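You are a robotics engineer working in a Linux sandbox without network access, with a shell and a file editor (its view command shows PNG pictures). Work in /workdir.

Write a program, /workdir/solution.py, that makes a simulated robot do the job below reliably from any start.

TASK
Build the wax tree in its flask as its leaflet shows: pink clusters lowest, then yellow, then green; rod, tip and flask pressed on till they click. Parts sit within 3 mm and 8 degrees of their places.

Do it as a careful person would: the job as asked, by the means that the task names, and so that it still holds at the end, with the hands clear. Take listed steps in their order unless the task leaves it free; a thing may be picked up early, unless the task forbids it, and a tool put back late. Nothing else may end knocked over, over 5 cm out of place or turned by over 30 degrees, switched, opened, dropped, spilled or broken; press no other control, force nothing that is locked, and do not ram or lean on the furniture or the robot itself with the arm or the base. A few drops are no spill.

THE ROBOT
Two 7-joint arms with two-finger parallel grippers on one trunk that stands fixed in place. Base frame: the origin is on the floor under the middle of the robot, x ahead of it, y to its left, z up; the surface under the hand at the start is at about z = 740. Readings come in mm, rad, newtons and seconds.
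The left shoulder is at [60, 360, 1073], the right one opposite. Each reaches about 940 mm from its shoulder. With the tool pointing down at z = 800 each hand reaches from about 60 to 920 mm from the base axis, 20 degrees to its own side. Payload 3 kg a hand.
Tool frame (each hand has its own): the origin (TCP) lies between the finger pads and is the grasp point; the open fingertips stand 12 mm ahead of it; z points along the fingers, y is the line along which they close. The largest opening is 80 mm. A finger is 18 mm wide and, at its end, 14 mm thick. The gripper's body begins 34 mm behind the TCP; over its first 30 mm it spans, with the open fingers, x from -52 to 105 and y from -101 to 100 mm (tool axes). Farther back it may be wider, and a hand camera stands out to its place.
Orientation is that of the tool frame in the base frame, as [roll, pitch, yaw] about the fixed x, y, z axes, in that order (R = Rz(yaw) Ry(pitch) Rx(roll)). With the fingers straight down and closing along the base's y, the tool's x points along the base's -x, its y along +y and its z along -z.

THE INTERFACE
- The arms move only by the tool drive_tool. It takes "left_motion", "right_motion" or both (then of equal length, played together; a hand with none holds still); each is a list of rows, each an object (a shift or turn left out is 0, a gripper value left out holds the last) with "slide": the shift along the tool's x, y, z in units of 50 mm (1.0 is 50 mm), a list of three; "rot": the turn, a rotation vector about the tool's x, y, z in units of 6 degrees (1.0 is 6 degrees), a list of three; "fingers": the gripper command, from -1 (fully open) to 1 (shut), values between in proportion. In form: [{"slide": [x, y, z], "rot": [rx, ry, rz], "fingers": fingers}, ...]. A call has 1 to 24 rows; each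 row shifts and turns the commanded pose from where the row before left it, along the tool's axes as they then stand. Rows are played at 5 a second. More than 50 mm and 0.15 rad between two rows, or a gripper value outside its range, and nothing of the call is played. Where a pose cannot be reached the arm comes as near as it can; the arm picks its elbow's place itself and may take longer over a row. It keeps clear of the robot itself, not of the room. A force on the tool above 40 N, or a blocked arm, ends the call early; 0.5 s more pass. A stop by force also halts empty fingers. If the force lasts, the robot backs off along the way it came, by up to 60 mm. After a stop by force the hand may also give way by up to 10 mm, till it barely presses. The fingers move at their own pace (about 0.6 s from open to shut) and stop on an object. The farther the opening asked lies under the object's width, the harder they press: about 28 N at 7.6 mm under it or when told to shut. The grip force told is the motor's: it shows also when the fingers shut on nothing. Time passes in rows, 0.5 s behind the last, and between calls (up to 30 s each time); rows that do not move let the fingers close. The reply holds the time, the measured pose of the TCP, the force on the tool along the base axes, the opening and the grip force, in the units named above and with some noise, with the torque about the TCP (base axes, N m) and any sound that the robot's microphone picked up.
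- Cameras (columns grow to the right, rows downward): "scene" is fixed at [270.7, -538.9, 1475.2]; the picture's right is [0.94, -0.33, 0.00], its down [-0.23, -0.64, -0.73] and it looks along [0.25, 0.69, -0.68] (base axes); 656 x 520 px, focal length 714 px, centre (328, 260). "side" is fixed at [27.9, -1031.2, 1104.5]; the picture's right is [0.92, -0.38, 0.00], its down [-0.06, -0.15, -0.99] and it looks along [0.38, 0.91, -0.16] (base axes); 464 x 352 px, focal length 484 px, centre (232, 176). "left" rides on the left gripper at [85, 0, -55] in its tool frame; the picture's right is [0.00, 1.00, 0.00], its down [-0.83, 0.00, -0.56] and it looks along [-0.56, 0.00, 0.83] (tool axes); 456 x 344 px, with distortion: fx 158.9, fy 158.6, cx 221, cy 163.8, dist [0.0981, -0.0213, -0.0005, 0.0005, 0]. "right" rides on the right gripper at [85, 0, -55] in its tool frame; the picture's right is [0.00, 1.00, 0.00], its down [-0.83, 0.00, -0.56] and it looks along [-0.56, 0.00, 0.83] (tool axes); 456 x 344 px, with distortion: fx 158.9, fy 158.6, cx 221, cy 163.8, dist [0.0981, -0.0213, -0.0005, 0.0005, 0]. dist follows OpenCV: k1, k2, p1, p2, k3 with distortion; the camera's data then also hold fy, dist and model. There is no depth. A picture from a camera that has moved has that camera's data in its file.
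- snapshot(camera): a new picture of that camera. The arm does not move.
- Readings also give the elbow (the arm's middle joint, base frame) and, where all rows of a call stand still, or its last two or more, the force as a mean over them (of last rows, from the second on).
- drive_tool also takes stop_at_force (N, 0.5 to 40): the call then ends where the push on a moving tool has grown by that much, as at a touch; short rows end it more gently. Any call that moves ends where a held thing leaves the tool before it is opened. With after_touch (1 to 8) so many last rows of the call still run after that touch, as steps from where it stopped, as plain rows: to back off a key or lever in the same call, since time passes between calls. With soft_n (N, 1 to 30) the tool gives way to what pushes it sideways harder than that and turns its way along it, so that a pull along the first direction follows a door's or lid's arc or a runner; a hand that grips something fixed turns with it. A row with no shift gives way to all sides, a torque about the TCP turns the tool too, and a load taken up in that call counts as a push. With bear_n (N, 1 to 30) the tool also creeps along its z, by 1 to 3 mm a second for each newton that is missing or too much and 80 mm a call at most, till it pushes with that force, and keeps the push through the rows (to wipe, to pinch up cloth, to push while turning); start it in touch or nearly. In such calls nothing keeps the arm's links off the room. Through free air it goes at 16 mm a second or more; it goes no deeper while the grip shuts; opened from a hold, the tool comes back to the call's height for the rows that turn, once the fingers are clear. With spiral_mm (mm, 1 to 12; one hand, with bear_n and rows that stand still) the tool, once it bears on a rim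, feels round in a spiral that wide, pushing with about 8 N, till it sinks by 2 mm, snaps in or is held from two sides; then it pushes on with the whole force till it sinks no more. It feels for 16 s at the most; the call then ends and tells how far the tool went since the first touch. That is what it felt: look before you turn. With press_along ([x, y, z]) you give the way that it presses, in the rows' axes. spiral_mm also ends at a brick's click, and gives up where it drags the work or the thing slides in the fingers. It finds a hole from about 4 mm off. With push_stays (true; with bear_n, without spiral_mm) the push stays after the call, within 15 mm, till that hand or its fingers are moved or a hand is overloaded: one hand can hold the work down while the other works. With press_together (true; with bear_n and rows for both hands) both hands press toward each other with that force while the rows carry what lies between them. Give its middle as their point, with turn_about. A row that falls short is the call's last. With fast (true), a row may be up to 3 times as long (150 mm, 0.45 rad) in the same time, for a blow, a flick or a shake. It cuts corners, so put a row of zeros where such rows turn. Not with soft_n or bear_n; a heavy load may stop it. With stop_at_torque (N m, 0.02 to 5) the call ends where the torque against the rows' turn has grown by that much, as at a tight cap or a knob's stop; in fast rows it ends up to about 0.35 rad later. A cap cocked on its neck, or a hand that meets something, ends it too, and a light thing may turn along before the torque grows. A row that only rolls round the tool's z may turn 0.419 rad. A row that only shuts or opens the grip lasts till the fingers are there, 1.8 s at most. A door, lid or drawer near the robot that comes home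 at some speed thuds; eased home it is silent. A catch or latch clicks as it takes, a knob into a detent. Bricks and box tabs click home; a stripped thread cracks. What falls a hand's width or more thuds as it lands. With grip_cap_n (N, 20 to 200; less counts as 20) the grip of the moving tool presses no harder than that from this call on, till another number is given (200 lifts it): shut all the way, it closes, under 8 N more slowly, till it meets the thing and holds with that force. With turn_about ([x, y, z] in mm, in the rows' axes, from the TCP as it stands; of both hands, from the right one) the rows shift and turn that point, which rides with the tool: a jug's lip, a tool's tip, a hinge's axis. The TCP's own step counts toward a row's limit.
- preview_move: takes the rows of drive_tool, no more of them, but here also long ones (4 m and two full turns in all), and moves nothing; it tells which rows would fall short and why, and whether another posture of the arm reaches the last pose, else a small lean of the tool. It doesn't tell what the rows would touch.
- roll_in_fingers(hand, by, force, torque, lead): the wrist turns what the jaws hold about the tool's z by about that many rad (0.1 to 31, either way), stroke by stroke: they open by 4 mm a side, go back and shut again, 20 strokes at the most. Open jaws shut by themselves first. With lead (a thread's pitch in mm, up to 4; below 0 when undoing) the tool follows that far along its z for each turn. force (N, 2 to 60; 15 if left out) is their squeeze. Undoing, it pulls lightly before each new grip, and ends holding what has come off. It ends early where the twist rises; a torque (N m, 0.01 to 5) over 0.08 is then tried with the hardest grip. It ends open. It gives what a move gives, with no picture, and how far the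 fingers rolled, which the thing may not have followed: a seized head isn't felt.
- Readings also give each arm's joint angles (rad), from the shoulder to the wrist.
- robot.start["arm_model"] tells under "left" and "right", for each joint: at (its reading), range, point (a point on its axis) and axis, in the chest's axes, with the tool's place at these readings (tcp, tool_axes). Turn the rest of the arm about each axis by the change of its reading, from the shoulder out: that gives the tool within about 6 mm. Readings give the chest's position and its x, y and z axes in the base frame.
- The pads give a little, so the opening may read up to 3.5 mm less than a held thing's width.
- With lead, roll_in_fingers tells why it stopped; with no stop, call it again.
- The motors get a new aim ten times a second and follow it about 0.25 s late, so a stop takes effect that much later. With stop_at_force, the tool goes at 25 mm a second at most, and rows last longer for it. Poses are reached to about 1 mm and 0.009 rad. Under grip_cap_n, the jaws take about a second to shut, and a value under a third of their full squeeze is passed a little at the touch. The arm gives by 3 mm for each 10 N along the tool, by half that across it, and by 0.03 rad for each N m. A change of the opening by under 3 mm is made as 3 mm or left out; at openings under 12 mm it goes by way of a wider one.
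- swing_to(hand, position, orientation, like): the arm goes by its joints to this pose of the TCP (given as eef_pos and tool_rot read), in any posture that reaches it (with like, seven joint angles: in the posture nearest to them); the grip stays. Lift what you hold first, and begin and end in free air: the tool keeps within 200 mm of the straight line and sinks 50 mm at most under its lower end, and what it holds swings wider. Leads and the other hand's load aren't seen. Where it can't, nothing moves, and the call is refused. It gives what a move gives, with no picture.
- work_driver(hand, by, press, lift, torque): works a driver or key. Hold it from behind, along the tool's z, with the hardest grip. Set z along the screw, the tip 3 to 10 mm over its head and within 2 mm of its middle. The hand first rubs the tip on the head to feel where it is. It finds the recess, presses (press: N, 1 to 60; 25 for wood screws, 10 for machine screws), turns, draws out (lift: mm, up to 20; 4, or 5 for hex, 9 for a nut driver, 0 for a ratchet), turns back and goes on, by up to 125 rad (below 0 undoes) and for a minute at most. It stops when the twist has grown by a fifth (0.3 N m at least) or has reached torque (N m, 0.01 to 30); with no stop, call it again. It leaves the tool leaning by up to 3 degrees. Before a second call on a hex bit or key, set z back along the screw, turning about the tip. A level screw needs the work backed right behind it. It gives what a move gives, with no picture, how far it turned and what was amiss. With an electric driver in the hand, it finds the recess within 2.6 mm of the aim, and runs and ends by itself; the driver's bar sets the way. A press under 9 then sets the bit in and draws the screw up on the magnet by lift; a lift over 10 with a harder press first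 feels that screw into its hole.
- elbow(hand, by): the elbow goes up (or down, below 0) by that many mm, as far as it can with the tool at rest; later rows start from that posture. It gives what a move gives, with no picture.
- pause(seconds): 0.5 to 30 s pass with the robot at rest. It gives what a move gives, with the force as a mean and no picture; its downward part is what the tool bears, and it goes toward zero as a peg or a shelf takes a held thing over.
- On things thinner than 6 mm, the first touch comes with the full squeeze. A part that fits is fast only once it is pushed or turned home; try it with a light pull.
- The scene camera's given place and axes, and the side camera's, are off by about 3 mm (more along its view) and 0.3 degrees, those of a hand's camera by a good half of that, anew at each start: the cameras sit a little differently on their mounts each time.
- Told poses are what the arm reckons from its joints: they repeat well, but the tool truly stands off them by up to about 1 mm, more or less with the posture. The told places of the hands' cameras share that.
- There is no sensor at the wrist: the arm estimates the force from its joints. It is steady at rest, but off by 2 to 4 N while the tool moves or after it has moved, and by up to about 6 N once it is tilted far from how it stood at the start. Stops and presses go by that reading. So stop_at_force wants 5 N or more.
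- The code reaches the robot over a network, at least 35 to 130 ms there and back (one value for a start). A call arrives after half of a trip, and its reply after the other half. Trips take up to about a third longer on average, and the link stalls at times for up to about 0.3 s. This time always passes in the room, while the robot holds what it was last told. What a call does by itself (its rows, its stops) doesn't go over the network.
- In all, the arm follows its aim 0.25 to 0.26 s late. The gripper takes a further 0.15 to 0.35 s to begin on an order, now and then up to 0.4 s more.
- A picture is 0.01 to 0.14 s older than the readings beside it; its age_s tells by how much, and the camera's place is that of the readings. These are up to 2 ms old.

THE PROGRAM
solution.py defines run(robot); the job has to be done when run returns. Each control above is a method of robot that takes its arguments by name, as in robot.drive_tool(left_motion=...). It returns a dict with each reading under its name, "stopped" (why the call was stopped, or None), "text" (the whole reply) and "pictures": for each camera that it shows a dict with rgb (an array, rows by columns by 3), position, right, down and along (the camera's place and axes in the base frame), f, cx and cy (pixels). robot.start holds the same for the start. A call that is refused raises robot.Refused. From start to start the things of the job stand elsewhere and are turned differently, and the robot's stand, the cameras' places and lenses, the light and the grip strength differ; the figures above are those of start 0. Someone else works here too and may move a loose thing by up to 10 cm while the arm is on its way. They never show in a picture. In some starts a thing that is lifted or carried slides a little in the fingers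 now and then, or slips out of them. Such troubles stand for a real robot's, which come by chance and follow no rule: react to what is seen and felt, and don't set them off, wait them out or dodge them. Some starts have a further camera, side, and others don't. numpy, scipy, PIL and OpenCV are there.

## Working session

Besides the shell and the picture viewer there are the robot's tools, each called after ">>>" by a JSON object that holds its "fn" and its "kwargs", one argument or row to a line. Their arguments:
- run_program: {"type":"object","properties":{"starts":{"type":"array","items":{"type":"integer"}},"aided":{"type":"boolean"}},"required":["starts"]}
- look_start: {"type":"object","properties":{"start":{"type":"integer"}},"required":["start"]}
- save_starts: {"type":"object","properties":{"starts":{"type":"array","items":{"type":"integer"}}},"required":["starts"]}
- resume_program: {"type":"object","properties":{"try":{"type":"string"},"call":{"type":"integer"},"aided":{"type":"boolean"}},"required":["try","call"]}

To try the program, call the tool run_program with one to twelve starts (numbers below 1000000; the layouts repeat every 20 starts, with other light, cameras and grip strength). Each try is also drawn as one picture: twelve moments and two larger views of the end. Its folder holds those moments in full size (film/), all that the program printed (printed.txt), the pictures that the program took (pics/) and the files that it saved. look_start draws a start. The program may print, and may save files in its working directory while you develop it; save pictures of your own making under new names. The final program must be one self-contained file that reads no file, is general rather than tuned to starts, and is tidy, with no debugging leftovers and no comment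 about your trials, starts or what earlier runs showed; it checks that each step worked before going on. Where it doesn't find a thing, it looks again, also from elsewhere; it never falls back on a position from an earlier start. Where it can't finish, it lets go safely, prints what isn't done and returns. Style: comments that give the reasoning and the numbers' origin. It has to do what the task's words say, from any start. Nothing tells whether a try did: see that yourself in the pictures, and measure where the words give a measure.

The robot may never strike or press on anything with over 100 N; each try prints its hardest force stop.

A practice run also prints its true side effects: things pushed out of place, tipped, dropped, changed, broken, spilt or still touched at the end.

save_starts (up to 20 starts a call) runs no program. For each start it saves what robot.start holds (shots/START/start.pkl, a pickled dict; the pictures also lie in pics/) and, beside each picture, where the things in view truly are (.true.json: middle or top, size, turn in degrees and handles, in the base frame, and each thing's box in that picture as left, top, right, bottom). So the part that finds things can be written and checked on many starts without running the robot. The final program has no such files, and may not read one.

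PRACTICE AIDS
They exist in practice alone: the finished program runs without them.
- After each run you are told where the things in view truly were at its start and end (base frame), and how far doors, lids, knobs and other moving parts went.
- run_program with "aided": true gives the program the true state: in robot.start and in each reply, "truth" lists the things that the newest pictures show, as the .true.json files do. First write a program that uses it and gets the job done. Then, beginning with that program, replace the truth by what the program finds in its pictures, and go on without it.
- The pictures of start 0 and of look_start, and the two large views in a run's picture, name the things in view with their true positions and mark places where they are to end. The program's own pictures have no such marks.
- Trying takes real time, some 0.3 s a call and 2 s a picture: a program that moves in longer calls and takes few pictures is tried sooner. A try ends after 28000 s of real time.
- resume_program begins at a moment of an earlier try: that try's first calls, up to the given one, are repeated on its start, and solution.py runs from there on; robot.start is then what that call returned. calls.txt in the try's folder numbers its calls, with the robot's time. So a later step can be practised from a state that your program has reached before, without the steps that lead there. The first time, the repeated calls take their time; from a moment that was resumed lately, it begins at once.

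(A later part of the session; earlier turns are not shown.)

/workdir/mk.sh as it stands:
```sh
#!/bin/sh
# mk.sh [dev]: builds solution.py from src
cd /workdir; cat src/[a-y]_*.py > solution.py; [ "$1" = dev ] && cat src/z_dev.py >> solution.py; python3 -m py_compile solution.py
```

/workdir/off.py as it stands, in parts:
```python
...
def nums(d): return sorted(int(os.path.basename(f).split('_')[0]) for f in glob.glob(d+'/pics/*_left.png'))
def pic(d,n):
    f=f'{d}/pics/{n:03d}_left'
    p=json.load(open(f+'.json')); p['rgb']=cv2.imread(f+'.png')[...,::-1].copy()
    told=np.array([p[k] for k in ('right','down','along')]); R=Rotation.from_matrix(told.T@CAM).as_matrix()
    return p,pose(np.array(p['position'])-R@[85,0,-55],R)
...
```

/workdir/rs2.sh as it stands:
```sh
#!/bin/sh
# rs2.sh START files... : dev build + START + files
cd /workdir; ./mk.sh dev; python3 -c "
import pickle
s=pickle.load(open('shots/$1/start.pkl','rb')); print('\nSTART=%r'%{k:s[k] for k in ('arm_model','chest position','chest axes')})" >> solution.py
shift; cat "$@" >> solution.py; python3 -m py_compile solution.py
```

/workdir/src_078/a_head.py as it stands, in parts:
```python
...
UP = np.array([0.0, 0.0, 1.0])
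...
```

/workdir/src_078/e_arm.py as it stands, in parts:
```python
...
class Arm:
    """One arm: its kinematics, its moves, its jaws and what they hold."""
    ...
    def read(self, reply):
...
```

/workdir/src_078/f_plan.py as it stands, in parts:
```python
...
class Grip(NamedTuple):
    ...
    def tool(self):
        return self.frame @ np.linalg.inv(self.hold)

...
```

>>> {"fn": "run_program", "kwargs": {
  "starts": [1040,1041,1042,1043,1044,1045,1046,1047,1048,1049]
}}

```text
start 1040: the program ran to its end; ended at 1210 s after 814 calls; force stops 0; side effects: none; picture: runs/078_start1040/film.png
truly, at the start (base frame, mm): sprue base middle [491.0, 105.0, 748.0], turned 65.0 degrees; bead cluster middle [367.0, 120.0, 746.0], turned 156.0 degrees; bead cluster middle [442.0, 384.0, 746.0], turned 33.0 degrees; disc cluster middle [552.0, 324.0, 746.0], turned -86.0 degrees; disc cluster middle [410.0, 202.0, 746.0], turned -12.0 degrees; earring cluster middle [400.0, 50.0, 746.0], turned 108.0 degrees; earring cluster middle [329.0, 208.0, 746.0], turned -122.0 degrees; earring cluster middle [656.0, 357.0, 746.0], turned 104.0 degrees; earring cluster middle [301.0, 51.0, 746.0], turned 142.0 degrees; flask sleeve middle [638.0, 203.0, 757.0], turned -121.0 degrees; sprue rod middle [555.0, 20.0, 805.0], turned -90.0 degrees; wax tip middle [594.0, 118.0, 747.0], turned -49.0 degrees; casting flask middle [534.0, -126.0, 770.0], turned 91.0 degrees; hatch panel middle [540.0, -263.0, 786.0], turned 180.0 degrees; barrel panel middle [540.0, -305.0, 786.0], turned 0.0 degrees; end plate middle [408.0, -280.0, 753.0], turned -90.0 degrees
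truly, at the end (base frame, mm): sprue base middle [331.0, -109.0, 748.0], turned 65.0 degrees; bead cluster middle [331.0, -108.0, 776.0], turned -63.0 degrees; bead cluster middle [331.0, -108.0, 766.0], turned 27.0 degrees; disc cluster middle [331.0, -109.0, 787.0], turned 25.0 degrees; disc cluster middle [331.0, -109.0, 798.0], turned 115.0 degrees; earring cluster middle [331.0, -109.0, 832.0], turned -155.0 degrees; earring cluster middle [331.0, -108.0, 843.0], turned 114.0 degrees; earring cluster middle [331.0, -109.0, 810.0], turned 25.0 degrees; earring cluster middle [332.0, -109.0, 821.0], turned -65.0 degrees; flask sleeve middle [332.0, -109.0, 877.0], turned -123.0 degrees; sprue rod middle [331.0, -109.0, 802.0], turned -90.0 degrees; wax tip middle [331.0, -109.0, 857.0], turned -49.0 degrees; casting flask middle [331.0, -109.0, 809.0], turned 90.0 degrees; end plate middle [408.0, -280.0, 753.0], turned -90.0 degrees; hatch panel middle [540.0, -263.0, 786.0], turned 180.0 degrees; barrel panel middle [540.0, -305.0, 786.0], turned 0.0 degrees
Step 8 (green): the green is not where it should be.
The tree stands in its flask.

start 1041: the program ran to its end; ended at 1020 s after 685 calls; force stops 0; side effects: none; picture: runs/078_start1041/film.png
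truly, at the start (base frame, mm): sprue base middle [734.0, 231.0, 748.0], turned 81.0 degrees; bead cluster middle [745.0, 124.0, 746.0], turned -64.0 degrees; bead cluster middle [649.0, 152.0, 746.0], turned 2.0 degrees; disc cluster middle [592.0, 388.0, 746.0], turned 114.0 degrees; disc cluster middle [851.0, 326.0, 746.0], turned -56.0 degrees; earring cluster middle [566.0, 129.0, 746.0], turned 56.0 degrees; earring cluster middle [559.0, 239.0, 746.0], turned 94.0 degrees; earring cluster middle [622.0, 307.0, 746.0], turned 101.0 degrees; earring cluster middle [583.0, 7.0, 746.0], turned 119.0 degrees; flask sleeve middle [626.0, -125.0, 757.0], turned 75.0 degrees; sprue rod middle [755.0, 20.0, 805.0], turned -90.0 degrees; wax tip middle [630.0, 94.0, 747.0], turned 17.0 degrees; casting flask middle [795.0, -117.0, 770.0], turned -92.0 degrees; end plate middle [608.0, -280.0, 753.0], turned -90.0 degrees; hatch panel middle [740.0, -263.0, 786.0], turned 180.0 degrees; barrel panel middle [740.0, -305.0, 786.0], turned 0.0 degrees
truly, at the end (base frame, mm): sprue base middle [671.0, 231.0, 748.0], turned 111.0 degrees; bead cluster middle [671.0, 231.0, 776.0], turned 89.0 degrees; bead cluster middle [671.0, 231.0, 766.0], turned -1.0 degrees; disc cluster middle [671.0, 231.0, 787.0], turned 179.0 degrees; disc cluster middle [671.0, 231.0, 798.0], turned -90.0 degrees; earring cluster middle [671.0, 231.0, 821.0], turned -89.0 degrees; earring cluster middle [671.0, 231.0, 810.0], turned 180.0 degrees; earring cluster middle [672.0, 231.0, 843.0], turned 89.0 degrees; earring cluster middle [671.0, 231.0, 832.0], turned -179.0 degrees; flask sleeve middle [671.0, 231.0, 877.0], turned 43.0 degrees; sprue rod middle [671.0, 231.0, 802.0],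 turned -90.0 degrees; wax tip middle [671.0, 231.0, 857.0], turned 16.0 degrees; casting flask middle [671.0, 231.0, 809.0], turned 30.0 degrees; wax tree leaflet middle [1012.0, 148.0, 873.0], turned -90.0 degrees; bearing bush middle [508.0, -425.0, 748.0], turned -90.0 degrees
Step 1 (base): the base is not where it should be.
The tree stands in its flask.

start 1042: the program ran to its end; ended at 1477 s after 933 calls; force stops 0; side effects: none; picture: runs/078_start1042/film.png
truly, at the start (base frame, mm): sprue base middle [408.0, -88.0, 748.0], turned -1.0 degrees; bead cluster middle [518.0, 178.0, 746.0], turned 97.0 degrees; bead cluster middle [523.0, 456.0, 746.0], turned 37.0 degrees; disc cluster middle [609.0, 358.0, 746.0], turned -169.0 degrees; disc cluster middle [343.0, 26.0, 746.0], turned 82.0 degrees; earring cluster middle [542.0, 265.0, 746.0], turned 105.0 degrees; earring cluster middle [442.0, 269.0, 746.0], turned -10.0 degrees; earring cluster middle [524.0, 393.0, 746.0], turned -174.0 degrees; earring cluster middle [411.0, 208.0, 746.0], turned -102.0 degrees; flask sleeve middle [507.0, 78.0, 757.0], turned 31.0 degrees; sprue rod middle [605.0, 70.0, 805.0], turned -90.0 degrees; wax tip middle [442.0, 342.0, 747.0], turned -50.0 degrees; casting flask middle [621.0, -110.0, 770.0], turned -129.0 degrees; hatch panel middle [590.0, -213.0, 786.0], turned 180.0 degrees; barrel panel middle [590.0, -255.0, 786.0], turned 0.0 degrees; barrel panel middle [590.0, -293.0, 786.0], turned 0.0 degrees
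truly, at the end (base frame, mm): sprue base middle [450.0, -8.0, 748.0], turned -91.0 degrees; bead cluster middle [450.0, -8.0, 776.0], turned -73.0 degrees; bead cluster middle [450.0, -8.0, 766.0], turned 16.0 degrees; disc cluster middle [450.0, -8.0, 787.0], turned 17.0 degrees; disc cluster middle [450.0, -8.0, 798.0], turned 107.0 degrees; earring cluster middle [450.0, -8.0, 821.0], turned -75.0 degrees; earring cluster middle [450.0, -8.0, 832.0], turned -163.0 degrees; earring cluster middle [450.0, -8.0, 810.0], turned 16.0 degrees; earring cluster middle [450.0, -8.0, 843.0], turned 107.0 degrees; flask sleeve middle [449.0, -8.0, 877.0], turned 107.0 degrees; sprue rod middle [450.0, -8.0, 802.0], turned -89.0 degrees; wax tip middle [450.0, -8.0, 857.0], turned -50.0 degrees; casting flask middle [450.0, -8.0, 809.0], turned 106.0 degrees; hatch panel middle [590.0, -213.0, 786.0], turned 180.0 degrees; end plate middle [458.0, -230.0, 753.0], turned -90.0 degrees; barrel panel middle [590.0, -255.0, 786.0], turned 0.0 degrees
Step 8 (green): the green is not where it should be.
The tree stands in its flask.

start 1043: the program ran to its end; ended at 1175 s after 771 calls; force stops 0; side effects: none; picture: runs/078_start1043/film.png
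truly, at the start (base frame, mm): sprue base middle [386.0, 56.0, 748.0], turned 145.0 degrees; bead cluster middle [423.0, 467.0, 746.0], turned -52.0 degrees; bead cluster middle [369.0, 273.0, 746.0], turned 162.0 degrees; disc cluster middle [445.0, 153.0, 746.0], turned 41.0 degrees; disc cluster middle [605.0, 54.0, 746.0], turned -107.0 degrees; earring cluster middle [593.0, 365.0, 746.0], turned 178.0 degrees; earring cluster middle [539.0, 210.0, 746.0], turned 20.0 degrees; earring cluster middle [601.0, 442.0, 746.0], turned -137.0 degrees; earring cluster middle [660.0, 300.0, 746.0], turned 134.0 degrees; flask sleeve middle [497.0, 23.0, 757.0], turned -8.0 degrees; sprue rod middle [605.0, 120.0, 805.0], turned -90.0 degrees; wax tip middle [546.0, 136.0, 747.0], turned -83.0 degrees; casting flask middle [659.0, -57.0, 770.0], turned 26.0 degrees; barrel panel middle [590.0, -205.0, 786.0], turned 0.0 degrees; barrel panel middle [590.0, -243.0, 786.0], turned 0.0 degrees; hatch panel middle [590.0, -163.0, 786.0], turned 180.0 degrees
truly, at the end (base frame, mm): sprue base middle [369.0, 31.0, 748.0], turned 145.0 degrees; bead cluster middle [369.0, 31.0, 766.0], turned -1.0 degrees; disc cluster middle [369.0, 31.0, 787.0], turned 179.0 degrees; disc cluster middle [369.0, 31.0, 798.0], turned -91.0 degrees; earring cluster middle [369.0, 31.0, 810.0], turned -1.0 degrees; earring cluster middle [370.0, 32.0, 821.0], turned 88.0 degrees; earring cluster middle [369.0, 32.0, 843.0], turned 88.0 degrees; flask sleeve middle [369.0, 31.0, 877.0], turned -7.0 degrees; sprue rod middle [369.0, 31.0, 802.0], turned -90.0 degrees; wax tip middle [369.0, 31.0, 857.0], turned -173.0 degrees; casting flask middle [369.0, 31.0, 809.0], turned 45.0 degrees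; end plate middle [458.0, -180.0, 753.0], turned -90.0 degrees; hatch panel middle [590.0, -163.0, 786.0], turned 180.0 degrees; barrel panel middle [590.0, -205.0, 786.0], turned 0.0 degrees; shaft spacer middle [425.0, -298.0, 751.0], turned -90.0 degrees; barrel panel middle [590.0, -243.0, 786.0], turned 0.0 degrees
Step 1 (base): the base is not where it should be.
The tree stands in its flask.

start 1044: the program ran to its end; ended at 1168 s after 748 calls; force stops 0; side effects: none; picture: runs/078_start1044/film.png
truly, at the start (base frame, mm): sprue base middle [723.0, 251.0, 748.0], turned -166.0 degrees; bead cluster middle [566.0, 416.0, 746.0], turned 173.0 degrees; bead cluster middle [646.0, 162.0, 746.0], turned -151.0 degrees; disc cluster middle [598.0, 86.0, 746.0], turned -42.0 degrees; disc cluster middle [385.0, 266.0, 746.0], turned -99.0 degrees; earring cluster middle [648.0, 345.0, 746.0], turned 40.0 degrees; earring cluster middle [562.0, 232.0, 746.0], turned 144.0 degrees; earring cluster middle [522.0, -2.0, 746.0], turned -1.0 degrees; earring cluster middle [413.0, 116.0, 746.0], turned -90.0 degrees; flask sleeve middle [439.0, -84.0, 757.0], turned -154.0 degrees; sprue rod middle [655.0, 20.0, 805.0], turned -90.0 degrees; wax tip middle [517.0, 163.0, 747.0], turned -144.0 degrees; casting flask middle [643.0, -125.0, 770.0], turned 148.0 degrees; hatch panel middle [640.0, -263.0, 786.0], turned 180.0 degrees; barrel panel middle [640.0, -305.0, 786.0], turned 0.0 degrees; end plate middle [508.0, -280.0, 753.0], turned -90.0 degrees
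truly, at the end (base frame, mm): sprue base middle [488.0, 330.0, 748.0], turned -167.0 degrees; bead cluster middle [489.0, 329.0, 766.0], turned 166.0 degrees; bead cluster middle [489.0, 329.0, 776.0], turned -104.0 degrees; disc cluster middle [489.0, 329.0, 787.0], turned -14.0 degrees; disc cluster middle [489.0, 329.0, 798.0], turned 76.0 degrees; earring cluster middle [489.0, 329.0, 810.0], turned 166.0 degrees; earring cluster middle [489.0, 329.0, 832.0], turned 166.0 degrees; earring cluster middle [489.0, 329.0, 843.0], turned -104.0 degrees; earring cluster middle [489.0, 329.0, 821.0], turned 78.0 degrees; flask sleeve middle [488.0, 329.0, 877.0], turned -155.0 degrees; sprue rod middle [488.0, 330.0, 802.0], turned -90.0 degrees; wax tip middle [488.0, 330.0, 857.0], turned -146.0 degrees; casting flask middle [488.0, 330.0, 809.0], turned 75.0 degrees; bearing bush middle [408.0, -425.0, 748.0], turned -90.0 degrees; contact ring middle [465.0, -454.0, 746.0], turned -90.0 degrees; shaft spacer middle [475.0, -398.0, 751.0], turned -90.0 degrees
The tree stands in its flask.

start 1045: the program ran to its end; ended at 1301 s after 844 calls; force stops 0; side effects: none; picture: runs/078_start1045/film.png
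truly, at the start (base frame, mm): sprue base middle [491.0, 181.0, 748.0], turned 155.0 degrees; bead cluster middle [451.0, 297.0, 746.0], turned -86.0 degrees; bead cluster middle [502.0, 516.0, 746.0], turned -168.0 degrees; disc cluster middle [642.0, 328.0, 746.0], turned -126.0 degrees; disc cluster middle [578.0, 24.0, 746.0], turned 143.0 degrees; earring cluster middle [593.0, 258.0, 746.0], turned 18.0 degrees; earring cluster middle [666.0, 175.0, 746.0], turned 47.0 degrees; earring cluster middle [394.0, 157.0, 746.0], turned -30.0 degrees; earring cluster middle [556.0, 325.0, 746.0], turned -177.0 degrees; flask sleeve middle [344.0, 307.0, 757.0], turned 153.0 degrees; sprue rod middle [605.0, 120.0, 805.0], turned -90.0 degrees; wax tip middle [573.0, 176.0, 747.0], turned -119.0 degrees; casting flask middle [415.0, -13.0, 770.0], turned 76.0 degrees; end plate middle [458.0, -180.0, 753.0], turned -90.0 degrees; hatch panel middle [590.0, -163.0, 786.0], turned 180.0 degrees; barrel panel middle [590.0, -205.0, 786.0], turned 0.0 degrees
truly, at the end (base frame, mm): sprue base middle [491.0, 181.0, 748.0], turned 155.0 degrees; bead cluster middle [491.0, 181.0, 776.0], turned 75.0 degrees; bead cluster middle [491.0, 181.0, 766.0], turned 165.0 degrees; disc cluster middle [491.0, 181.0, 787.0], turned -16.0 degrees; disc cluster middle [491.0, 181.0, 798.0], turned 74.0 degrees; earring cluster middle [491.0, 181.0, 832.0], turned 165.0 degrees; earring cluster middle [491.0, 181.0, 843.0], turned 75.0 degrees; earring cluster middle [492.0, 181.0, 821.0], turned 75.0 degrees; earring cluster middle [491.0, 181.0, 810.0], turned 165.0 degrees; flask sleeve middle [491.0, 181.0, 877.0], turned 154.0 degrees; sprue rod middle [491.0, 181.0,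 802.0], turned -90.0 degrees; wax tip middle [491.0, 181.0, 857.0], turned 165.0 degrees; casting flask middle [491.0, 181.0, 809.0], turned 178.0 degrees; wax tree leaflet middle [853.0, 159.0, 873.0], turned -91.0 degrees; hatch panel middle [590.0, -163.0, 786.0], turned 180.0 degrees; end plate middle [458.0, -180.0, 753.0], turned -90.0 degrees
Step 12 (flask): the flask is not where it should be.
The tree stands in its flask.

start 1046: the program ran to its end; ended at 1036 s after 690 calls; force stops 0; side effects: none; picture: runs/078_start1046/film.png
truly, at the start (base frame, mm): sprue base middle [514.0, -51.0, 748.0], turned -122.0 degrees; bead cluster middle [799.0, 232.0, 746.0], turned -118.0 degrees; bead cluster middle [503.0, 46.0, 746.0], turned -137.0 degrees; disc cluster middle [492.0, 261.0, 746.0], turned 123.0 degrees; disc cluster middle [642.0, 26.0, 746.0], turned -57.0 degrees; earring cluster middle [828.0, 171.0, 746.0], turned -175.0 degrees; earring cluster middle [610.0, 153.0, 746.0], turned -51.0 degrees; earring cluster middle [721.0, 381.0, 746.0], turned 164.0 degrees; earring cluster middle [597.0, 305.0, 746.0], turned 21.0 degrees; flask sleeve middle [648.0, -64.0, 757.0], turned -34.0 degrees; sprue rod middle [755.0, 20.0, 805.0], turned -90.0 degrees; wax tip middle [743.0, 202.0, 747.0], turned -24.0 degrees; casting flask middle [790.0, -120.0, 770.0], turned 11.0 degrees; end plate middle [608.0, -280.0, 753.0], turned -90.0 degrees; shaft spacer middle [575.0, -398.0, 751.0], turned -90.0 degrees; bearing bush middle [508.0, -425.0, 748.0], turned -90.0 degrees
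truly, at the end (base frame, mm): sprue base middle [516.0, -50.0, 748.0], turned -122.0 degrees; bead cluster middle [515.0, -51.0, 776.0], turned -120.0 degrees; bead cluster middle [515.0, -51.0, 766.0], turned 150.0 degrees; disc cluster middle [516.0, -51.0, 787.0], turned -29.0 degrees; disc cluster middle [515.0, -51.0, 798.0], turned 63.0 degrees; earring cluster middle [515.0, -50.0, 843.0], turned 62.0 degrees; earring cluster middle [515.0, -51.0, 832.0], turned 153.0 degrees; earring cluster middle [516.0, -50.0, 810.0], turned -27.0 degrees; earring cluster middle [516.0, -50.0, 821.0], turned 61.0 degrees; flask sleeve middle [516.0, -51.0, 877.0], turned -35.0 degrees; sprue rod middle [516.0, -50.0, 802.0], turned -90.0 degrees; wax tip middle [516.0, -50.0, 857.0], turned -24.0 degrees; casting flask middle [516.0, -50.0, 809.0], turned 150.0 degrees; end plate middle [608.0, -280.0, 753.0], turned -90.0 degrees; hatch panel middle [740.0, -263.0, 786.0], turned 180.0 degrees; barrel panel middle [740.0, -305.0, 786.0], turned 0.0 degrees
The tree stands in its flask.

start 1047: the program ran to its end; ended at 1698 s after 1073 calls; force stops 7, the hardest at 125 N; side effects: none; picture: runs/078_start1047/film.png
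truly, at the start (base frame, mm): sprue base middle [435.0, 115.0, 748.0], turned -3.0 degrees; bead cluster middle [583.0, -112.0, 746.0], turned 25.0 degrees; bead cluster middle [445.0, 214.0, 746.0], turned -102.0 degrees; disc cluster middle [699.0, 73.0, 746.0], turned -14.0 degrees; disc cluster middle [445.0, -133.0, 746.0], turned 164.0 degrees; earring cluster middle [487.0, 313.0, 746.0], turned -110.0 degrees; earring cluster middle [604.0, 186.0, 746.0], turned -62.0 degrees; earring cluster middle [696.0, 194.0, 746.0], turned -171.0 degrees; earring cluster middle [506.0, 199.0, 746.0], turned -96.0 degrees; flask sleeve middle [403.0, 4.0, 757.0], turned 17.0 degrees; sprue rod middle [655.0, 20.0, 805.0], turned -90.0 degrees; wax tip middle [631.0, 68.0, 747.0], turned -11.0 degrees; casting flask middle [536.0, 68.0, 770.0], turned 81.0 degrees; hatch panel middle [640.0, -263.0, 786.0], turned 180.0 degrees; barrel panel middle [640.0, -305.0, 786.0], turned 0.0 degrees; barrel panel middle [640.0, -343.0, 786.0], turned 0.0 degrees
truly, at the end (base frame, mm): sprue base middle [632.0, 328.0, 748.0], turned -3.0 degrees; bead cluster middle [631.0, 328.0, 776.0], turned -91.0 degrees; disc cluster middle [632.0, 329.0, 798.0], turned -90.0 degrees; disc cluster middle [632.0, 329.0, 787.0], turned 180.0 degrees; earring cluster middle [632.0, 328.0, 843.0], turned -91.0 degrees; earring cluster middle [631.0, 328.0, 832.0], turned 180.0 degrees; flask sleeve middle [632.0, 328.0, 877.0], turned 16.0 degrees; sprue rod middle [632.0, 328.0, 802.0], turned 5.0 degrees; wax tip middle [632.0, 328.0, 857.0], turned -63.0 degrees; casting flask middle [632.0, 328.0, 809.0], turned 84.0 degrees; wax tree leaflet middle [887.0, 185.0, 873.0], turned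 -97.0 degrees; bearing bush middle [408.0, -425.0, 748.0], turned -90.0 degrees; contact ring middle [465.0, -454.0, 746.0], turned -90.0 degrees; shaft spacer middle [475.0, -398.0, 751.0], turned -90.0 degrees
Step 2 (rod): stopped in row 7 (left hand): the held thing left the tool; the commanded pose is now the measured one.
Step 2 (rod): the rod is not where it should be.
Step 2 (rod): the rod is not where it should be.
Step 2 (rod): the rod is not where it should be.
Step 2 (rod): the rod is not where it should be.
Step 7 (green): the green is not where it should be.
The tree stands in its flask.

start 1048: the program ran to its end; ended at 1477 s after 990 calls; force stops 0; side effects: none; picture: runs/078_start1048/film.png
truly, at the start (base frame, mm): sprue base middle [511.0, -73.0, 748.0], turned -82.0 degrees; bead cluster middle [290.0, 242.0, 746.0], turned 104.0 degrees; bead cluster middle [563.0, 143.0, 746.0], turned 57.0 degrees; disc cluster middle [457.0, 247.0, 746.0], turned -36.0 degrees; disc cluster middle [544.0, 401.0, 746.0], turned -165.0 degrees; earring cluster middle [626.0, 35.0, 746.0], turned -153.0 degrees; earring cluster middle [650.0, 132.0, 746.0], turned 9.0 degrees; earring cluster middle [382.0, 222.0, 746.0], turned -128.0 degrees; earring cluster middle [576.0, 311.0, 746.0], turned -64.0 degrees; flask sleeve middle [461.0, 165.0, 757.0], turned 3.0 degrees; sprue rod middle [555.0, 20.0, 805.0], turned -90.0 degrees; wax tip middle [583.0, -113.0, 747.0], turned 41.0 degrees; casting flask middle [336.0, -111.0, 770.0], turned -162.0 degrees; hatch panel middle [540.0, -263.0, 786.0], turned 180.0 degrees; barrel panel middle [540.0, -305.0, 786.0], turned 0.0 degrees; barrel panel middle [540.0, -343.0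, 786.0], turned 0.0 degrees
truly, at the end (base frame, mm): sprue base middle [329.0, 68.0, 748.0], turned -78.0 degrees; bead cluster middle [330.0, 69.0, 776.0], turned -42.0 degrees; bead cluster middle [330.0, 69.0, 766.0], turned 48.0 degrees; disc cluster middle [330.0, 69.0, 798.0], turned 138.0 degrees; disc cluster middle [330.0, 69.0, 787.0], turned 48.0 degrees; earring cluster middle [330.0, 69.0, 832.0], turned -131.0 degrees; earring cluster middle [330.0, 69.0, 843.0], turned -44.0 degrees; earring cluster middle [330.0, 68.0, 810.0], turned 47.0 degrees; earring cluster middle [330.0, 69.0, 821.0], turned 138.0 degrees; flask sleeve middle [329.0, 68.0, 877.0], turned 4.0 degrees; sprue rod middle [329.0, 68.0, 802.0], turned -86.0 degrees; wax tip middle [329.0, 68.0, 857.0], turned 45.0 degrees; casting flask middle [329.0, 68.0, 809.0], turned 18.0 degrees; bearing bush middle [308.0, -425.0, 748.0], turned -90.0 degrees; contact ring middle [365.0, -454.0, 746.0], turned -90.0 degrees; shaft spacer middle [375.0, -398.0, 751.0], turned -90.0 degrees
Step 3 (pink): the pink is not where it should be.
Step 12 (flask): the left hand stays 8 mm short of its aim.
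The tree stands in its flask.

start 1049: the program ran to its end; ended at 1528 s after 938 calls; force stops 0; side effects: none; picture: runs/078_start1049/film.png
truly, at the start (base frame, mm): sprue base middle [481.0, 394.0, 748.0], turned -138.0 degrees; bead cluster middle [637.0, 84.0, 746.0], turned -88.0 degrees; bead cluster middle [640.0, 232.0, 746.0], turned -92.0 degrees; disc cluster middle [324.0, 89.0, 746.0], turned -75.0 degrees; disc cluster middle [317.0, -31.0, 746.0], turned -43.0 degrees; earring cluster middle [618.0, 304.0, 746.0], turned -165.0 degrees; earring cluster middle [433.0, 225.0, 746.0], turned 42.0 degrees; earring cluster middle [455.0, -24.0, 746.0], turned -27.0 degrees; earring cluster middle [394.0, 100.0, 746.0], turned -47.0 degrees; flask sleeve middle [548.0, 153.0, 757.0], turned -24.0 degrees; sprue rod middle [555.0, 20.0, 805.0], turned -90.0 degrees; wax tip middle [656.0, 13.0, 747.0], turned -133.0 degrees; casting flask middle [623.0, -91.0, 770.0], turned 52.0 degrees; hatch panel middle [540.0, -263.0, 786.0], turned 180.0 degrees; barrel panel middle [540.0, -305.0, 786.0], turned 0.0 degrees; end plate middle [408.0, -280.0, 753.0], turned -90.0 degrees
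truly, at the end (base frame, mm): sprue base middle [488.0, 332.0, 748.0], turned -138.0 degrees; bead cluster middle [488.0, 332.0, 776.0], turned -8.0 degrees; bead cluster middle [487.0, 332.0, 766.0], turned -99.0 degrees; disc cluster middle [488.0, 332.0, 798.0], turned 171.0 degrees; disc cluster middle [488.0, 332.0, 787.0], turned 82.0 degrees; earring cluster middle [488.0, 332.0, 832.0], turned -97.0 degrees; earring cluster middle [488.0, 332.0, 843.0], turned 173.0 degrees; earring cluster middle [488.0, 332.0, 810.0], turned 82.0 degrees; earring cluster middle [488.0, 332.0, 821.0], turned -8.0 degrees; flask sleeve middle [488.0, 331.0, 877.0], turned -25.0 degrees; sprue rod middle [488.0, 332.0, 802.0], turned -90.0 degrees; wax tip middle [488.0, 332.0, 857.0], turned 137.0 degrees; casting flask middle [488.0, 332.0, 809.0], turned 30.0 degrees; wax tree leaflet middle [800.0, 147.0, 873.0], turned -89.0 degrees; bearing bush middle [308.0, -425.0, 748.0], turned -90.0 degrees; contact ring middle [365.0, -454.0, 746.0], turned -90.0 degrees
Step 9 (green): the green is not where it should be.
The tree stands in its flask.
```

View /workdir/runs/078_start1047/film.png

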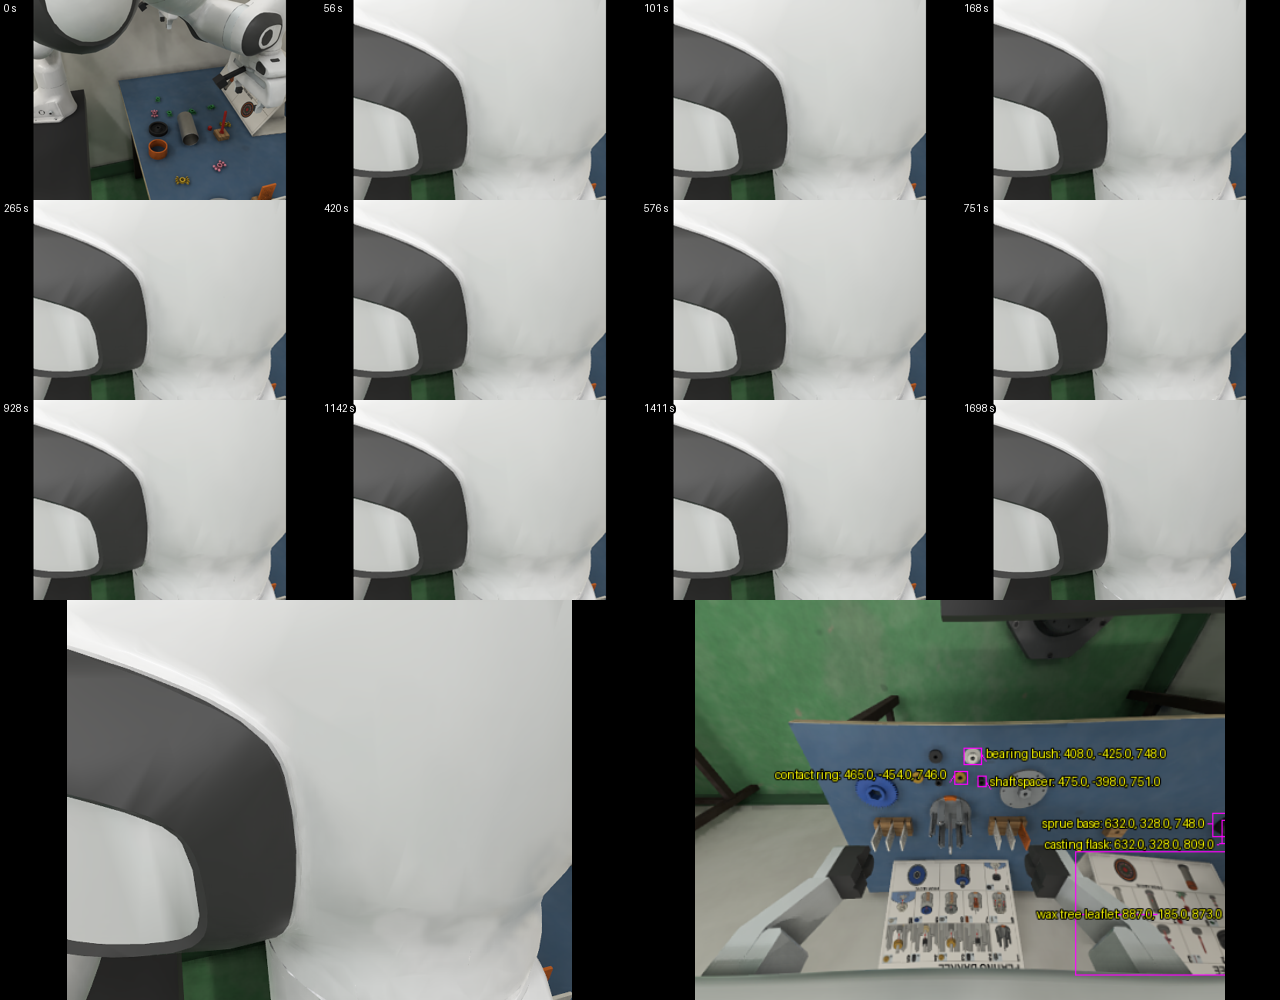

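```bash
cd /workdir; grep -v -E "s (drive_tool|swing_to|snapshot)$" runs/078_start1047/calls.txt | head; cat > t53.py <<'E'
from off import *
np.set_printoptions(precision=0,suppress=True,linewidth=200)
d=sys.argv[1]
for n in nums(d):
    if int(sys.argv[2])<=n<=int(sys.argv[3]):
        p,t=pic(d,n)
        if t[2,3]<1020: print(n,t[:3,3].round().astype(int).tolist(),t[:3,2].round(1).tolist() if t[2,2]>-.99 else '',end='; ')
E
python3 t53.py runs/078_start1047 40 480
```

```text
46 [434, 115, 780] ; 56 [628, 331, 922] ; 70 [629, 331, 852] ; 77 [629, 329, 851] ; 82 [656, 21, 919] ; 88 [654, 20, 885] ; 99 [629, 330, 992] ; 128 [445, 38, 919] ; 131 [445, 41, 919] ; 135 [446, 40, 919] ; 141 [629, 329, 851] ; 148 [629, 331, 852] ; 152 [649, 332, 909] ; 158 [651, 325, 876] ; 182 [645, 299, 908] ; 186 [644, 301, 908] ; 189 [646, 301, 908] ; 196 [629, 329, 851] ; 203 [630, 331, 851] ; 207 [651, 332, 919] ; 212 [655, 325, 876] ; 236 [645, 39, 919] ; 239 [644, 40, 920] ; 242 [646, 41, 919] ; 248 [629, 329, 851] ; 254 [629, 331, 851] ; 259 [648, 331, 914] ; 264 [659, 325, 876] ; 287 [445, 299, 913] ; 291 [443, 301, 914] ; 294 [446, 301, 913] ; 301 [629, 329, 852] ; 307 [629, 331, 852] ; 311 [647, 331, 919] ; 317 [662, 329, 875] ; 340 [546, 189, 919] ; 343 [544, 191, 920] ; 346 [546, 191, 919] ; 352 [630, 330, 851] ; 358 [630, 332, 851] ; 362 [643, 339, 923] [0.0, -0.3, -1.0]; 368 [651, 330, 885] [-0.3, -0.0, -1.0]; 377 [631, 332, 991] ; 459 [630, 330, 852] ; 465 [631, 328, 851] ; 469 [446, 213, 919] ; 475 [447, 213, 776] ; 
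```

```bash
cd /workdir && python3 - <<'E'
import cv2,numpy as np
ims=[]
for n in (99,141,148,152,158,212,317,368,377,459):
    im=cv2.imread(f'runs/078_start1047/pics/{n:03d}_left.png')[60:300,100:340]; im=np.clip(im*1.3,0,255).astype(np.uint8); cv2.putText(im,str(n),(4,14),0,.5,(0,255,255),1); ims.append(im)
cv2.imwrite('v/a.png',np.vstack([np.hstack(ims[i:i+5]) for i in (0,5)]))
E
grep snapshot runs/078_start1047/calls.txt | awk '$1>290 && $1<440 {printf "%s@%s ",$1,$2}'; echo; awk '$1>330 && $1<420 {printf "%s:%.1f ",$1,$2-p} {p=$2}' runs/078_start1047/calls.txt
```

```text
293@438.4 296@442.3 299@449.0 302@453.0 305@457.1 310@473.2 316@482.9 320@487.9 325@495.1 334@508.6 411@643.8 417@653.6 421@658.1 426@674.1 435@690.5 
331:1.8 332:3.0 333:1.0 334:0.1 335:6.3 336:2.7 337:1.8 338:1.8 339:1.8 340:1.8 341:2.8 342:1.4 343:1.2 344:1.0 345:1.0 346:1.0 347:3.3 348:1.8 349:1.8 350:1.8 351:1.8 352:2.0 353:1.3 354:1.4 355:1.0 356:1.0 357:1.0 358:3.2 359:1.8 360:1.8 361:1.8 362:1.8 363:1.8 364:1.4 365:1.3 366:1.0 367:3.2 368:1.8 369:1.8 370:1.8 371:1.8 372:1.7 373:1.4 374:1.3 375:1.0 376:1.0 377:1.0 378:3.3 379:1.8 380:1.8 381:1.8 382:1.8 383:1.9 384:1.4 385:1.3 386:1.0 387:1.0 388:1.0 389:3.3 390:1.8 391:1.8 392:1.8 393:1.8 394:1.9 395:1.4 396:1.3 397:1.0 398:3.3 399:1.9 400:1.7 401:1.8 402:1.9 403:1.9 404:1.4 405:1.4 406:1.4 407:1.9 408:1.0 409:1.3 410:3.5 411:0.1 412:1.4 413:3.0 414:1.0 415:0.8 416:3.5 417:0.1 418:1.4 419:2.0 
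```

View /workdir/v/a.png

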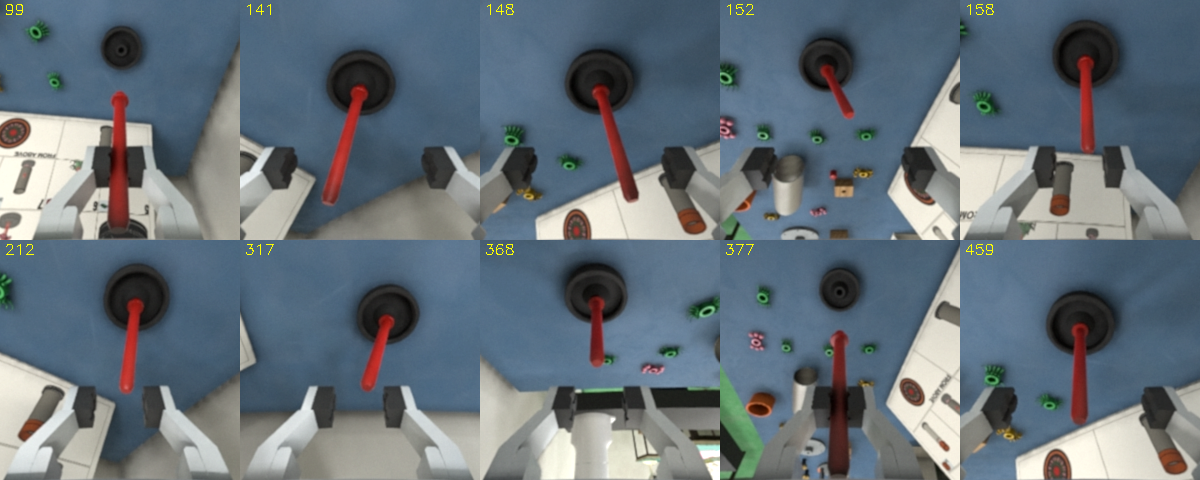

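```bash
cd /workdir && sed -n '/^def free_axes/,$p' src/d_room.py; grep -h -B0 "PUSH" runs/0[4-7]*/log.txt | awk '{z=$NF; gsub(/\]/,"",z); if(z=="") z=$(NF-1); print $4,$6,(z<845?"rod":"tip/flask")}' | sort | uniq -c
```

```text
def free_axes(part):
    """What a fit can tell of a part on the table: a round part that stands has no turn to it."""
    return 'xyw' if part.kind in CLUSTERS or part.lies() else 'xy'


def fit_at(part, spot, views, others):
    """Fits the part, whose frame is given about the spot. Returns the mean overlap."""
    yaws = deg(np.arange(0, 180, 22.5)) if 'w' in free_axes(part) else [0]
    frames = [pose(spot, turn(yaw * UP)) @ part.frame for yaw in yaws]
    part.frame = frames[0]
    windows = [Window(view, part, others, 70 if part.lies() else 15) for view in views]
    part.frame = max(frames, key=lambda frame: sum(window.overlap(frame) for window in windows))
    if 0.5 < part.frame[2, 2] < 0.999:      # it leans, by an angle that has yet to be found
        fit(part, views, others, 'xyzuv', 20)
    fit(part, views, others, free_axes(part), 12)
    if part.kind == 'rod' and part.lies():      # only its collar tells which end is which
        ends = [Part('rod', part.frame), Part('rod', spun(part.frame, np.pi, part.middle()))]
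        part.frame = max(ends, key=lambda end: fit(end, views, others, 'xyw', 3) or 0).frame
    windows = [Window(view, part, others, 12) for view in views]
    overlaps = [window.overlap(part.frame) for window in windows if window.seen > 0.55]
    return np.mean(overlaps) if len(overlaps) > 1 else 0


def fallen_tip(spot, views, others):
    """The frame of a tip that may rest any way up. Its outline tells whether it stands or lies,
    and its bore, whose shade is 0.5 or more under its rim's, tells one end from the other."""
    def score(probe):
        overlap = fit(probe, views, others, free_axes(probe)) or 0
        rim, bore = (place(probe.frame, circle(radius, 0)) for radius in (6.7, 2))
        for view in views:
            ray = probe.frame[:3, 3] - view.position
            if ray @ probe.frame[:3, 2] > 0.35 * np.linalg.norm(ray):       # it looks into the bore
                darker = np.mean(view.sample(view.shade, rim) - view.sample(view.shade, bore))
                overlap += 0.1 * (darker - 0.25)
        return overlap

    frames = [pose(spot), pose(spot) @ END_FOR_END['tip']]
    frames += [pose(spot, turn(yaw * UP)) @ LYING['tip'] for yaw in deg(np.arange(0, 360, 45))]
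    return max((Part('tip', frame) for frame in frames), key=score).frame


def find(kind, count, views, room, others):
    """Up to `count` parts of that kind, the best fits first."""
    parts = []
    for rests, heights, spread, least in RESTS[kind]:
        found = []
        spots = candidates(Part(kind, rests[0]).outline().kind, heights, spread, views, room)
        for spot, rest in itertools.product(spots[:count + 3], rests):
            probe = Part(kind, rest).outline()
            overlap = fit_at(probe, spot, views, others)
            if overlap > least and room.inside(probe.middle(), 5):
                found.append((overlap, Part(kind, probe.frame)))
        for _, part in sorted(found, key=lambda entry: -entry[0]):
            if all(np.linalg.norm(part.middle() - other.middle()) > 20 for other in parts):
                parts.append(part)
        if parts:
            break
    return parts[:count]
    245   rod
      5 True 0 tip/flask
     20 True 1 rod
     65 True 1 tip/flask
     64 True 2 rod
     17 True 2 tip/flask
      1 True 3 rod
     61 True 3 tip/flask
     12 True 4 tip/flask
      1 True 5 tip/flask
```

>>> {"fn": "save_starts", "kwargs": {
  "starts": [1047]
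}}

```text
shots/1047: start.pkl, pics/000_scene.true.json, pics/000_right.true.json, pics/000_left.true.json, pics/000_side.true.json
```

```bash
cd /workdir && sed -n '/^LYING/,/^def free_axes/p' src/d_room.py | head -50; grep -B4 "PUSH True calls 5" runs/0[4-7]*/log.txt | cut -c1-200
cat > e13.py <<'E'

G['tail'] = 30
def _run(robot):
    arm = Arm(robot, 'left'); r0 = robot.snapshot(camera='left')
    def T(r): return [(t['name'][6:], t['centre'], t['tilt'], t['foot_top_z']) for t in r['truth'] if t['name'].startswith('sprue')]
    print(arm.tool[:3, 3], arm.tool[:3, 2].round(3).tolist(), T(r0))
    down = (-UP @ arm.tool[:3, :3]).tolist()
    _d = robot.drive_tool
    for force in (12, 18, 24, 30):
        r = _d(left_motion=[{}] * 6, bear_n=force, press_along=down); arm.read(r); print(force, arm.tool[:3, 3], r['left_ft_force'], r['left_torque'], r['stopped'])
    print(T(robot.snapshot(camera='left')))
    rows = [{'slide': (np.array(down) / 50).tolist()}] * 14
    r = _d(left_motion=rows, stop_at_force=36); arm.read(r); print(arm.tool[:3, 3], r['left_ft_force'], r['stopped'])
    print(T(robot.snapshot(camera='left')))
def verdict(): pass
class J: room = None
G['job'] = J
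E
./rs2.sh 1047 e13.py
```

```text
LYING = {kind: pose([-length / 2, 0, radius], turn([0, np.pi / 2, 0]))
         for kind, (radius, length) in ROUND.items()}
LYING['rod'] = pose([-ROD_LENGTH / 2, 0, 8.9], turn([0, deg(92), 0]))        # propped on its collar
END_FOR_END = {kind: pose(length * UP, turn([np.pi, 0, 0])) for kind, (_, length) in ROUND.items()}
# The ways in which each kind may rest on the table, the usual one first: its frames about the spot,
# the heights at which its colour shows there, about how far that spreads, and the least overlap of
# a find. True finds give 0.7 to 0.95; the other kit's grey plate gives a lying flask up to 0.8.
RESTS = {**dict.fromkeys(CLUSTERS, [([np.eye(4)], (6,), 14, 0.55)]),
         'base': [([np.eye(4)], (6,), 28, 0.7)],
         'tip': [([np.eye(4)], (8,), 6, 0.55)],
         'sleeve': [([np.eye(4), LYING['sleeve']], (17, 32), 32, 0.55)],
         # The floor of the rod's holder is 10 thick. A rod that has fallen back into it may lean.
         'rod': [([pose(10 * UP), np.eye(4)], (35, 55, 75, 95, 115), 4, 0.7),
                 ([LYING['rod']], (5,), 30, 0.6),
                 ([pose(10 * UP, turn([0, 0.1, 0]))], (60, 70, 80), 4, 0.75)],
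         'flask': [([LYING['flask']], (FLASK_RADIUS,), 24, 0.83),
                   ([np.eye(4)], (FLASK_LENGTH,), 40, 0.5)]}


def candidates(kind, heights, spread, views, room):
    """Places on the table where the views agree on the colour of that kind, the best first."""
    colour, shown = (sum(view.sample(image(view), GRID + (TABLE + height) * UP)
                         for view in views for height in heights)
                     for image in (lambda view: view.mask(kind), lambda view: view.open))
    area = room.inside(GRID, 5) & (GRID[..., 1] > room.left - KIT_WIDTH)
    agreed = np.where(room.inside(GRID), colour / np.maximum(shown, 1), 0)
    score = ndimage.gaussian_filter(agreed, 0.6 * spread / CELL)
    if kind == 'rim':
        ring = np.abs(np.hypot(*np.mgrid[-7:8, -7:8]) * CELL - FLASK_RADIUS + 1) < 3
        score = 3 * (ndimage.correlate(agreed, ring / ring.sum()) - score)
    peaks = area & (score == ndimage.maximum_filter(score, 7)) & (score > 0.12)
    return GRID[peaks][np.argsort(-score[peaks])] + TABLE * UP


def free_axes(part):
runs/044_start76/log.txt-[660 1018s]   meas flask loose xy ov 0.66 d [ 0.6 -0.6  0. ] rot [0. 0. 0.] err 0.6 -0.1 0.5 yaw 0.0 tilt 180
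runs/044_start76/log.txt-spiral at 661 [391.7, 142.6, 856.9] 
runs/044_start76/log.txt-[666 1045s] STOP drive_tool row 7 (left hand): passed its limit at 43 N (the readings are from after the stop) [391.6, 142.8, 855.3] [-1.4, -1.4, -1.4] 
runs/044_start76/log.txt-[666 1045s] heard: snap
runs/044_start76/log.txt:[666 1045s] PUSH True calls 5 [391.6 142.8 855.3]
```

>>> {"fn": "resume_program", "kwargs": {
  "try": "078_start1047",
  "call": 336,
  "aided": true
}}

```text
start 1047: the program ran to its end; ended at 528 s after 8 calls; force stops 1, the hardest at 43 N; side effects: wax rod is still touched; picture: runs/080_start1047/film.png
truly, at the start (base frame, mm): sprue base middle [435.0, 115.0, 748.0], turned -3.0 degrees; bead cluster middle [583.0, -112.0, 746.0], turned 25.0 degrees; bead cluster middle [445.0, 214.0, 746.0], turned -102.0 degrees; disc cluster middle [699.0, 73.0, 746.0], turned -14.0 degrees; disc cluster middle [445.0, -133.0, 746.0], turned 164.0 degrees; earring cluster middle [487.0, 313.0, 746.0], turned -110.0 degrees; earring cluster middle [604.0, 186.0, 746.0], turned -62.0 degrees; earring cluster middle [696.0, 194.0, 746.0], turned -171.0 degrees; earring cluster middle [506.0, 199.0, 746.0], turned -96.0 degrees; flask sleeve middle [403.0, 4.0, 757.0], turned 17.0 degrees; sprue rod middle [655.0, 20.0, 805.0], turned -90.0 degrees; wax tip middle [631.0, 68.0, 747.0], turned -11.0 degrees; casting flask middle [536.0, 68.0, 770.0], turned 81.0 degrees; hatch panel middle [640.0, -263.0, 786.0], turned 180.0 degrees; barrel panel middle [640.0, -305.0, 786.0], turned 0.0 degrees; barrel panel middle [640.0, -343.0, 786.0], turned 0.0 degrees
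truly, at the end (base frame, mm): sprue base middle [629.0, 327.0, 748.0], turned -2.0 degrees; bead cluster middle [583.0, -112.0, 746.0], turned 25.0 degrees; bead cluster middle [445.0, 214.0, 746.0], turned -102.0 degrees; disc cluster middle [699.0, 73.0, 746.0], turned -14.0 degrees; disc cluster middle [445.0, -133.0, 746.0], turned 164.0 degrees; earring cluster middle [487.0, 313.0, 746.0], turned -110.0 degrees; earring cluster middle [604.0, 186.0, 746.0], turned -62.0 degrees; earring cluster middle [696.0, 194.0, 746.0], turned -171.0 degrees; earring cluster middle [506.0, 199.0, 746.0], turned -96.0 degrees; flask sleeve middle [403.0, 4.0, 757.0], turned 17.0 degrees; sprue rod middle [632.0, 330.0, 812.0], turned 8.0 degrees; wax tip middle [631.0, 68.0, 747.0], turned -11.0 degrees; casting flask middle [536.0, 68.0, 770.0], turned 81.0 degrees; wax tree leaflet middle [887.0, 185.0, 873.0], turned -97.0 degrees; bearing bush middle [408.0, -425.0, 748.0], turned -90.0 degrees; contact ring middle [465.0, -454.0, 746.0], turned -90.0 degrees
12 [630.6 330.4 838.4] [-0.8, -0.8, 11.6] [0.12, 0.02, 0.08] None
18 [631.6 330.5 838.6] [-1.3, -0.7, 17.4] [0.1, 0.07, 0.08] None
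24 [632.  330.6 838.6] [-1.7, -1.0, 25.0] [0.08, 0.07, 0.08] None
30 [633.2 330.4 838.3] [-3.4, -0.6, 31.1] [0.08, 0.07, 0.06] None
[8 528s] cpu 0
```

```bash
cd /workdir && cut -c1-420 runs/080_start1047/log.txt | grep '^\['; sed -i "s/^G\['tail'\] = 30/G['all'] = 1/" e13.py; ./rs2.sh 1047 e13.py
```

```text
[630.1 330.4 838.4] [-0.002, 0.004, -1.0] [('base', [628.0, 327.0, 748.0], 0, [740.0, 756.0]), ('rod', [630.0, 330.0, 812.0], 2, [756.0, 867.0])]
[('base', [628.0, 327.0, 748.0], 0, [740.0, 756.0]), ('rod', [632.0, 330.0, 812.0], 3, [756.0, 868.0])]
[7 528s] STOP drive_tool row 11 (left hand): passed its limit at 43 N (the readings are from after the stop) [632.5, 330.3, 833.4] [-2.8, -0.3, 6.6] 
[632.5 330.3 833.4] [-2.8, -0.3, 6.6] stopped in row 11 (left hand): the force on the tool passed its limit at 43 N (the readings are from after the stop); the commanded pose is now the measured one
[('base', [629.0, 327.0, 748.0], 0, [740.0, 756.0]), ('rod', [632.0, 330.0, 812.0], 3, [756.0, 867.0])]
```

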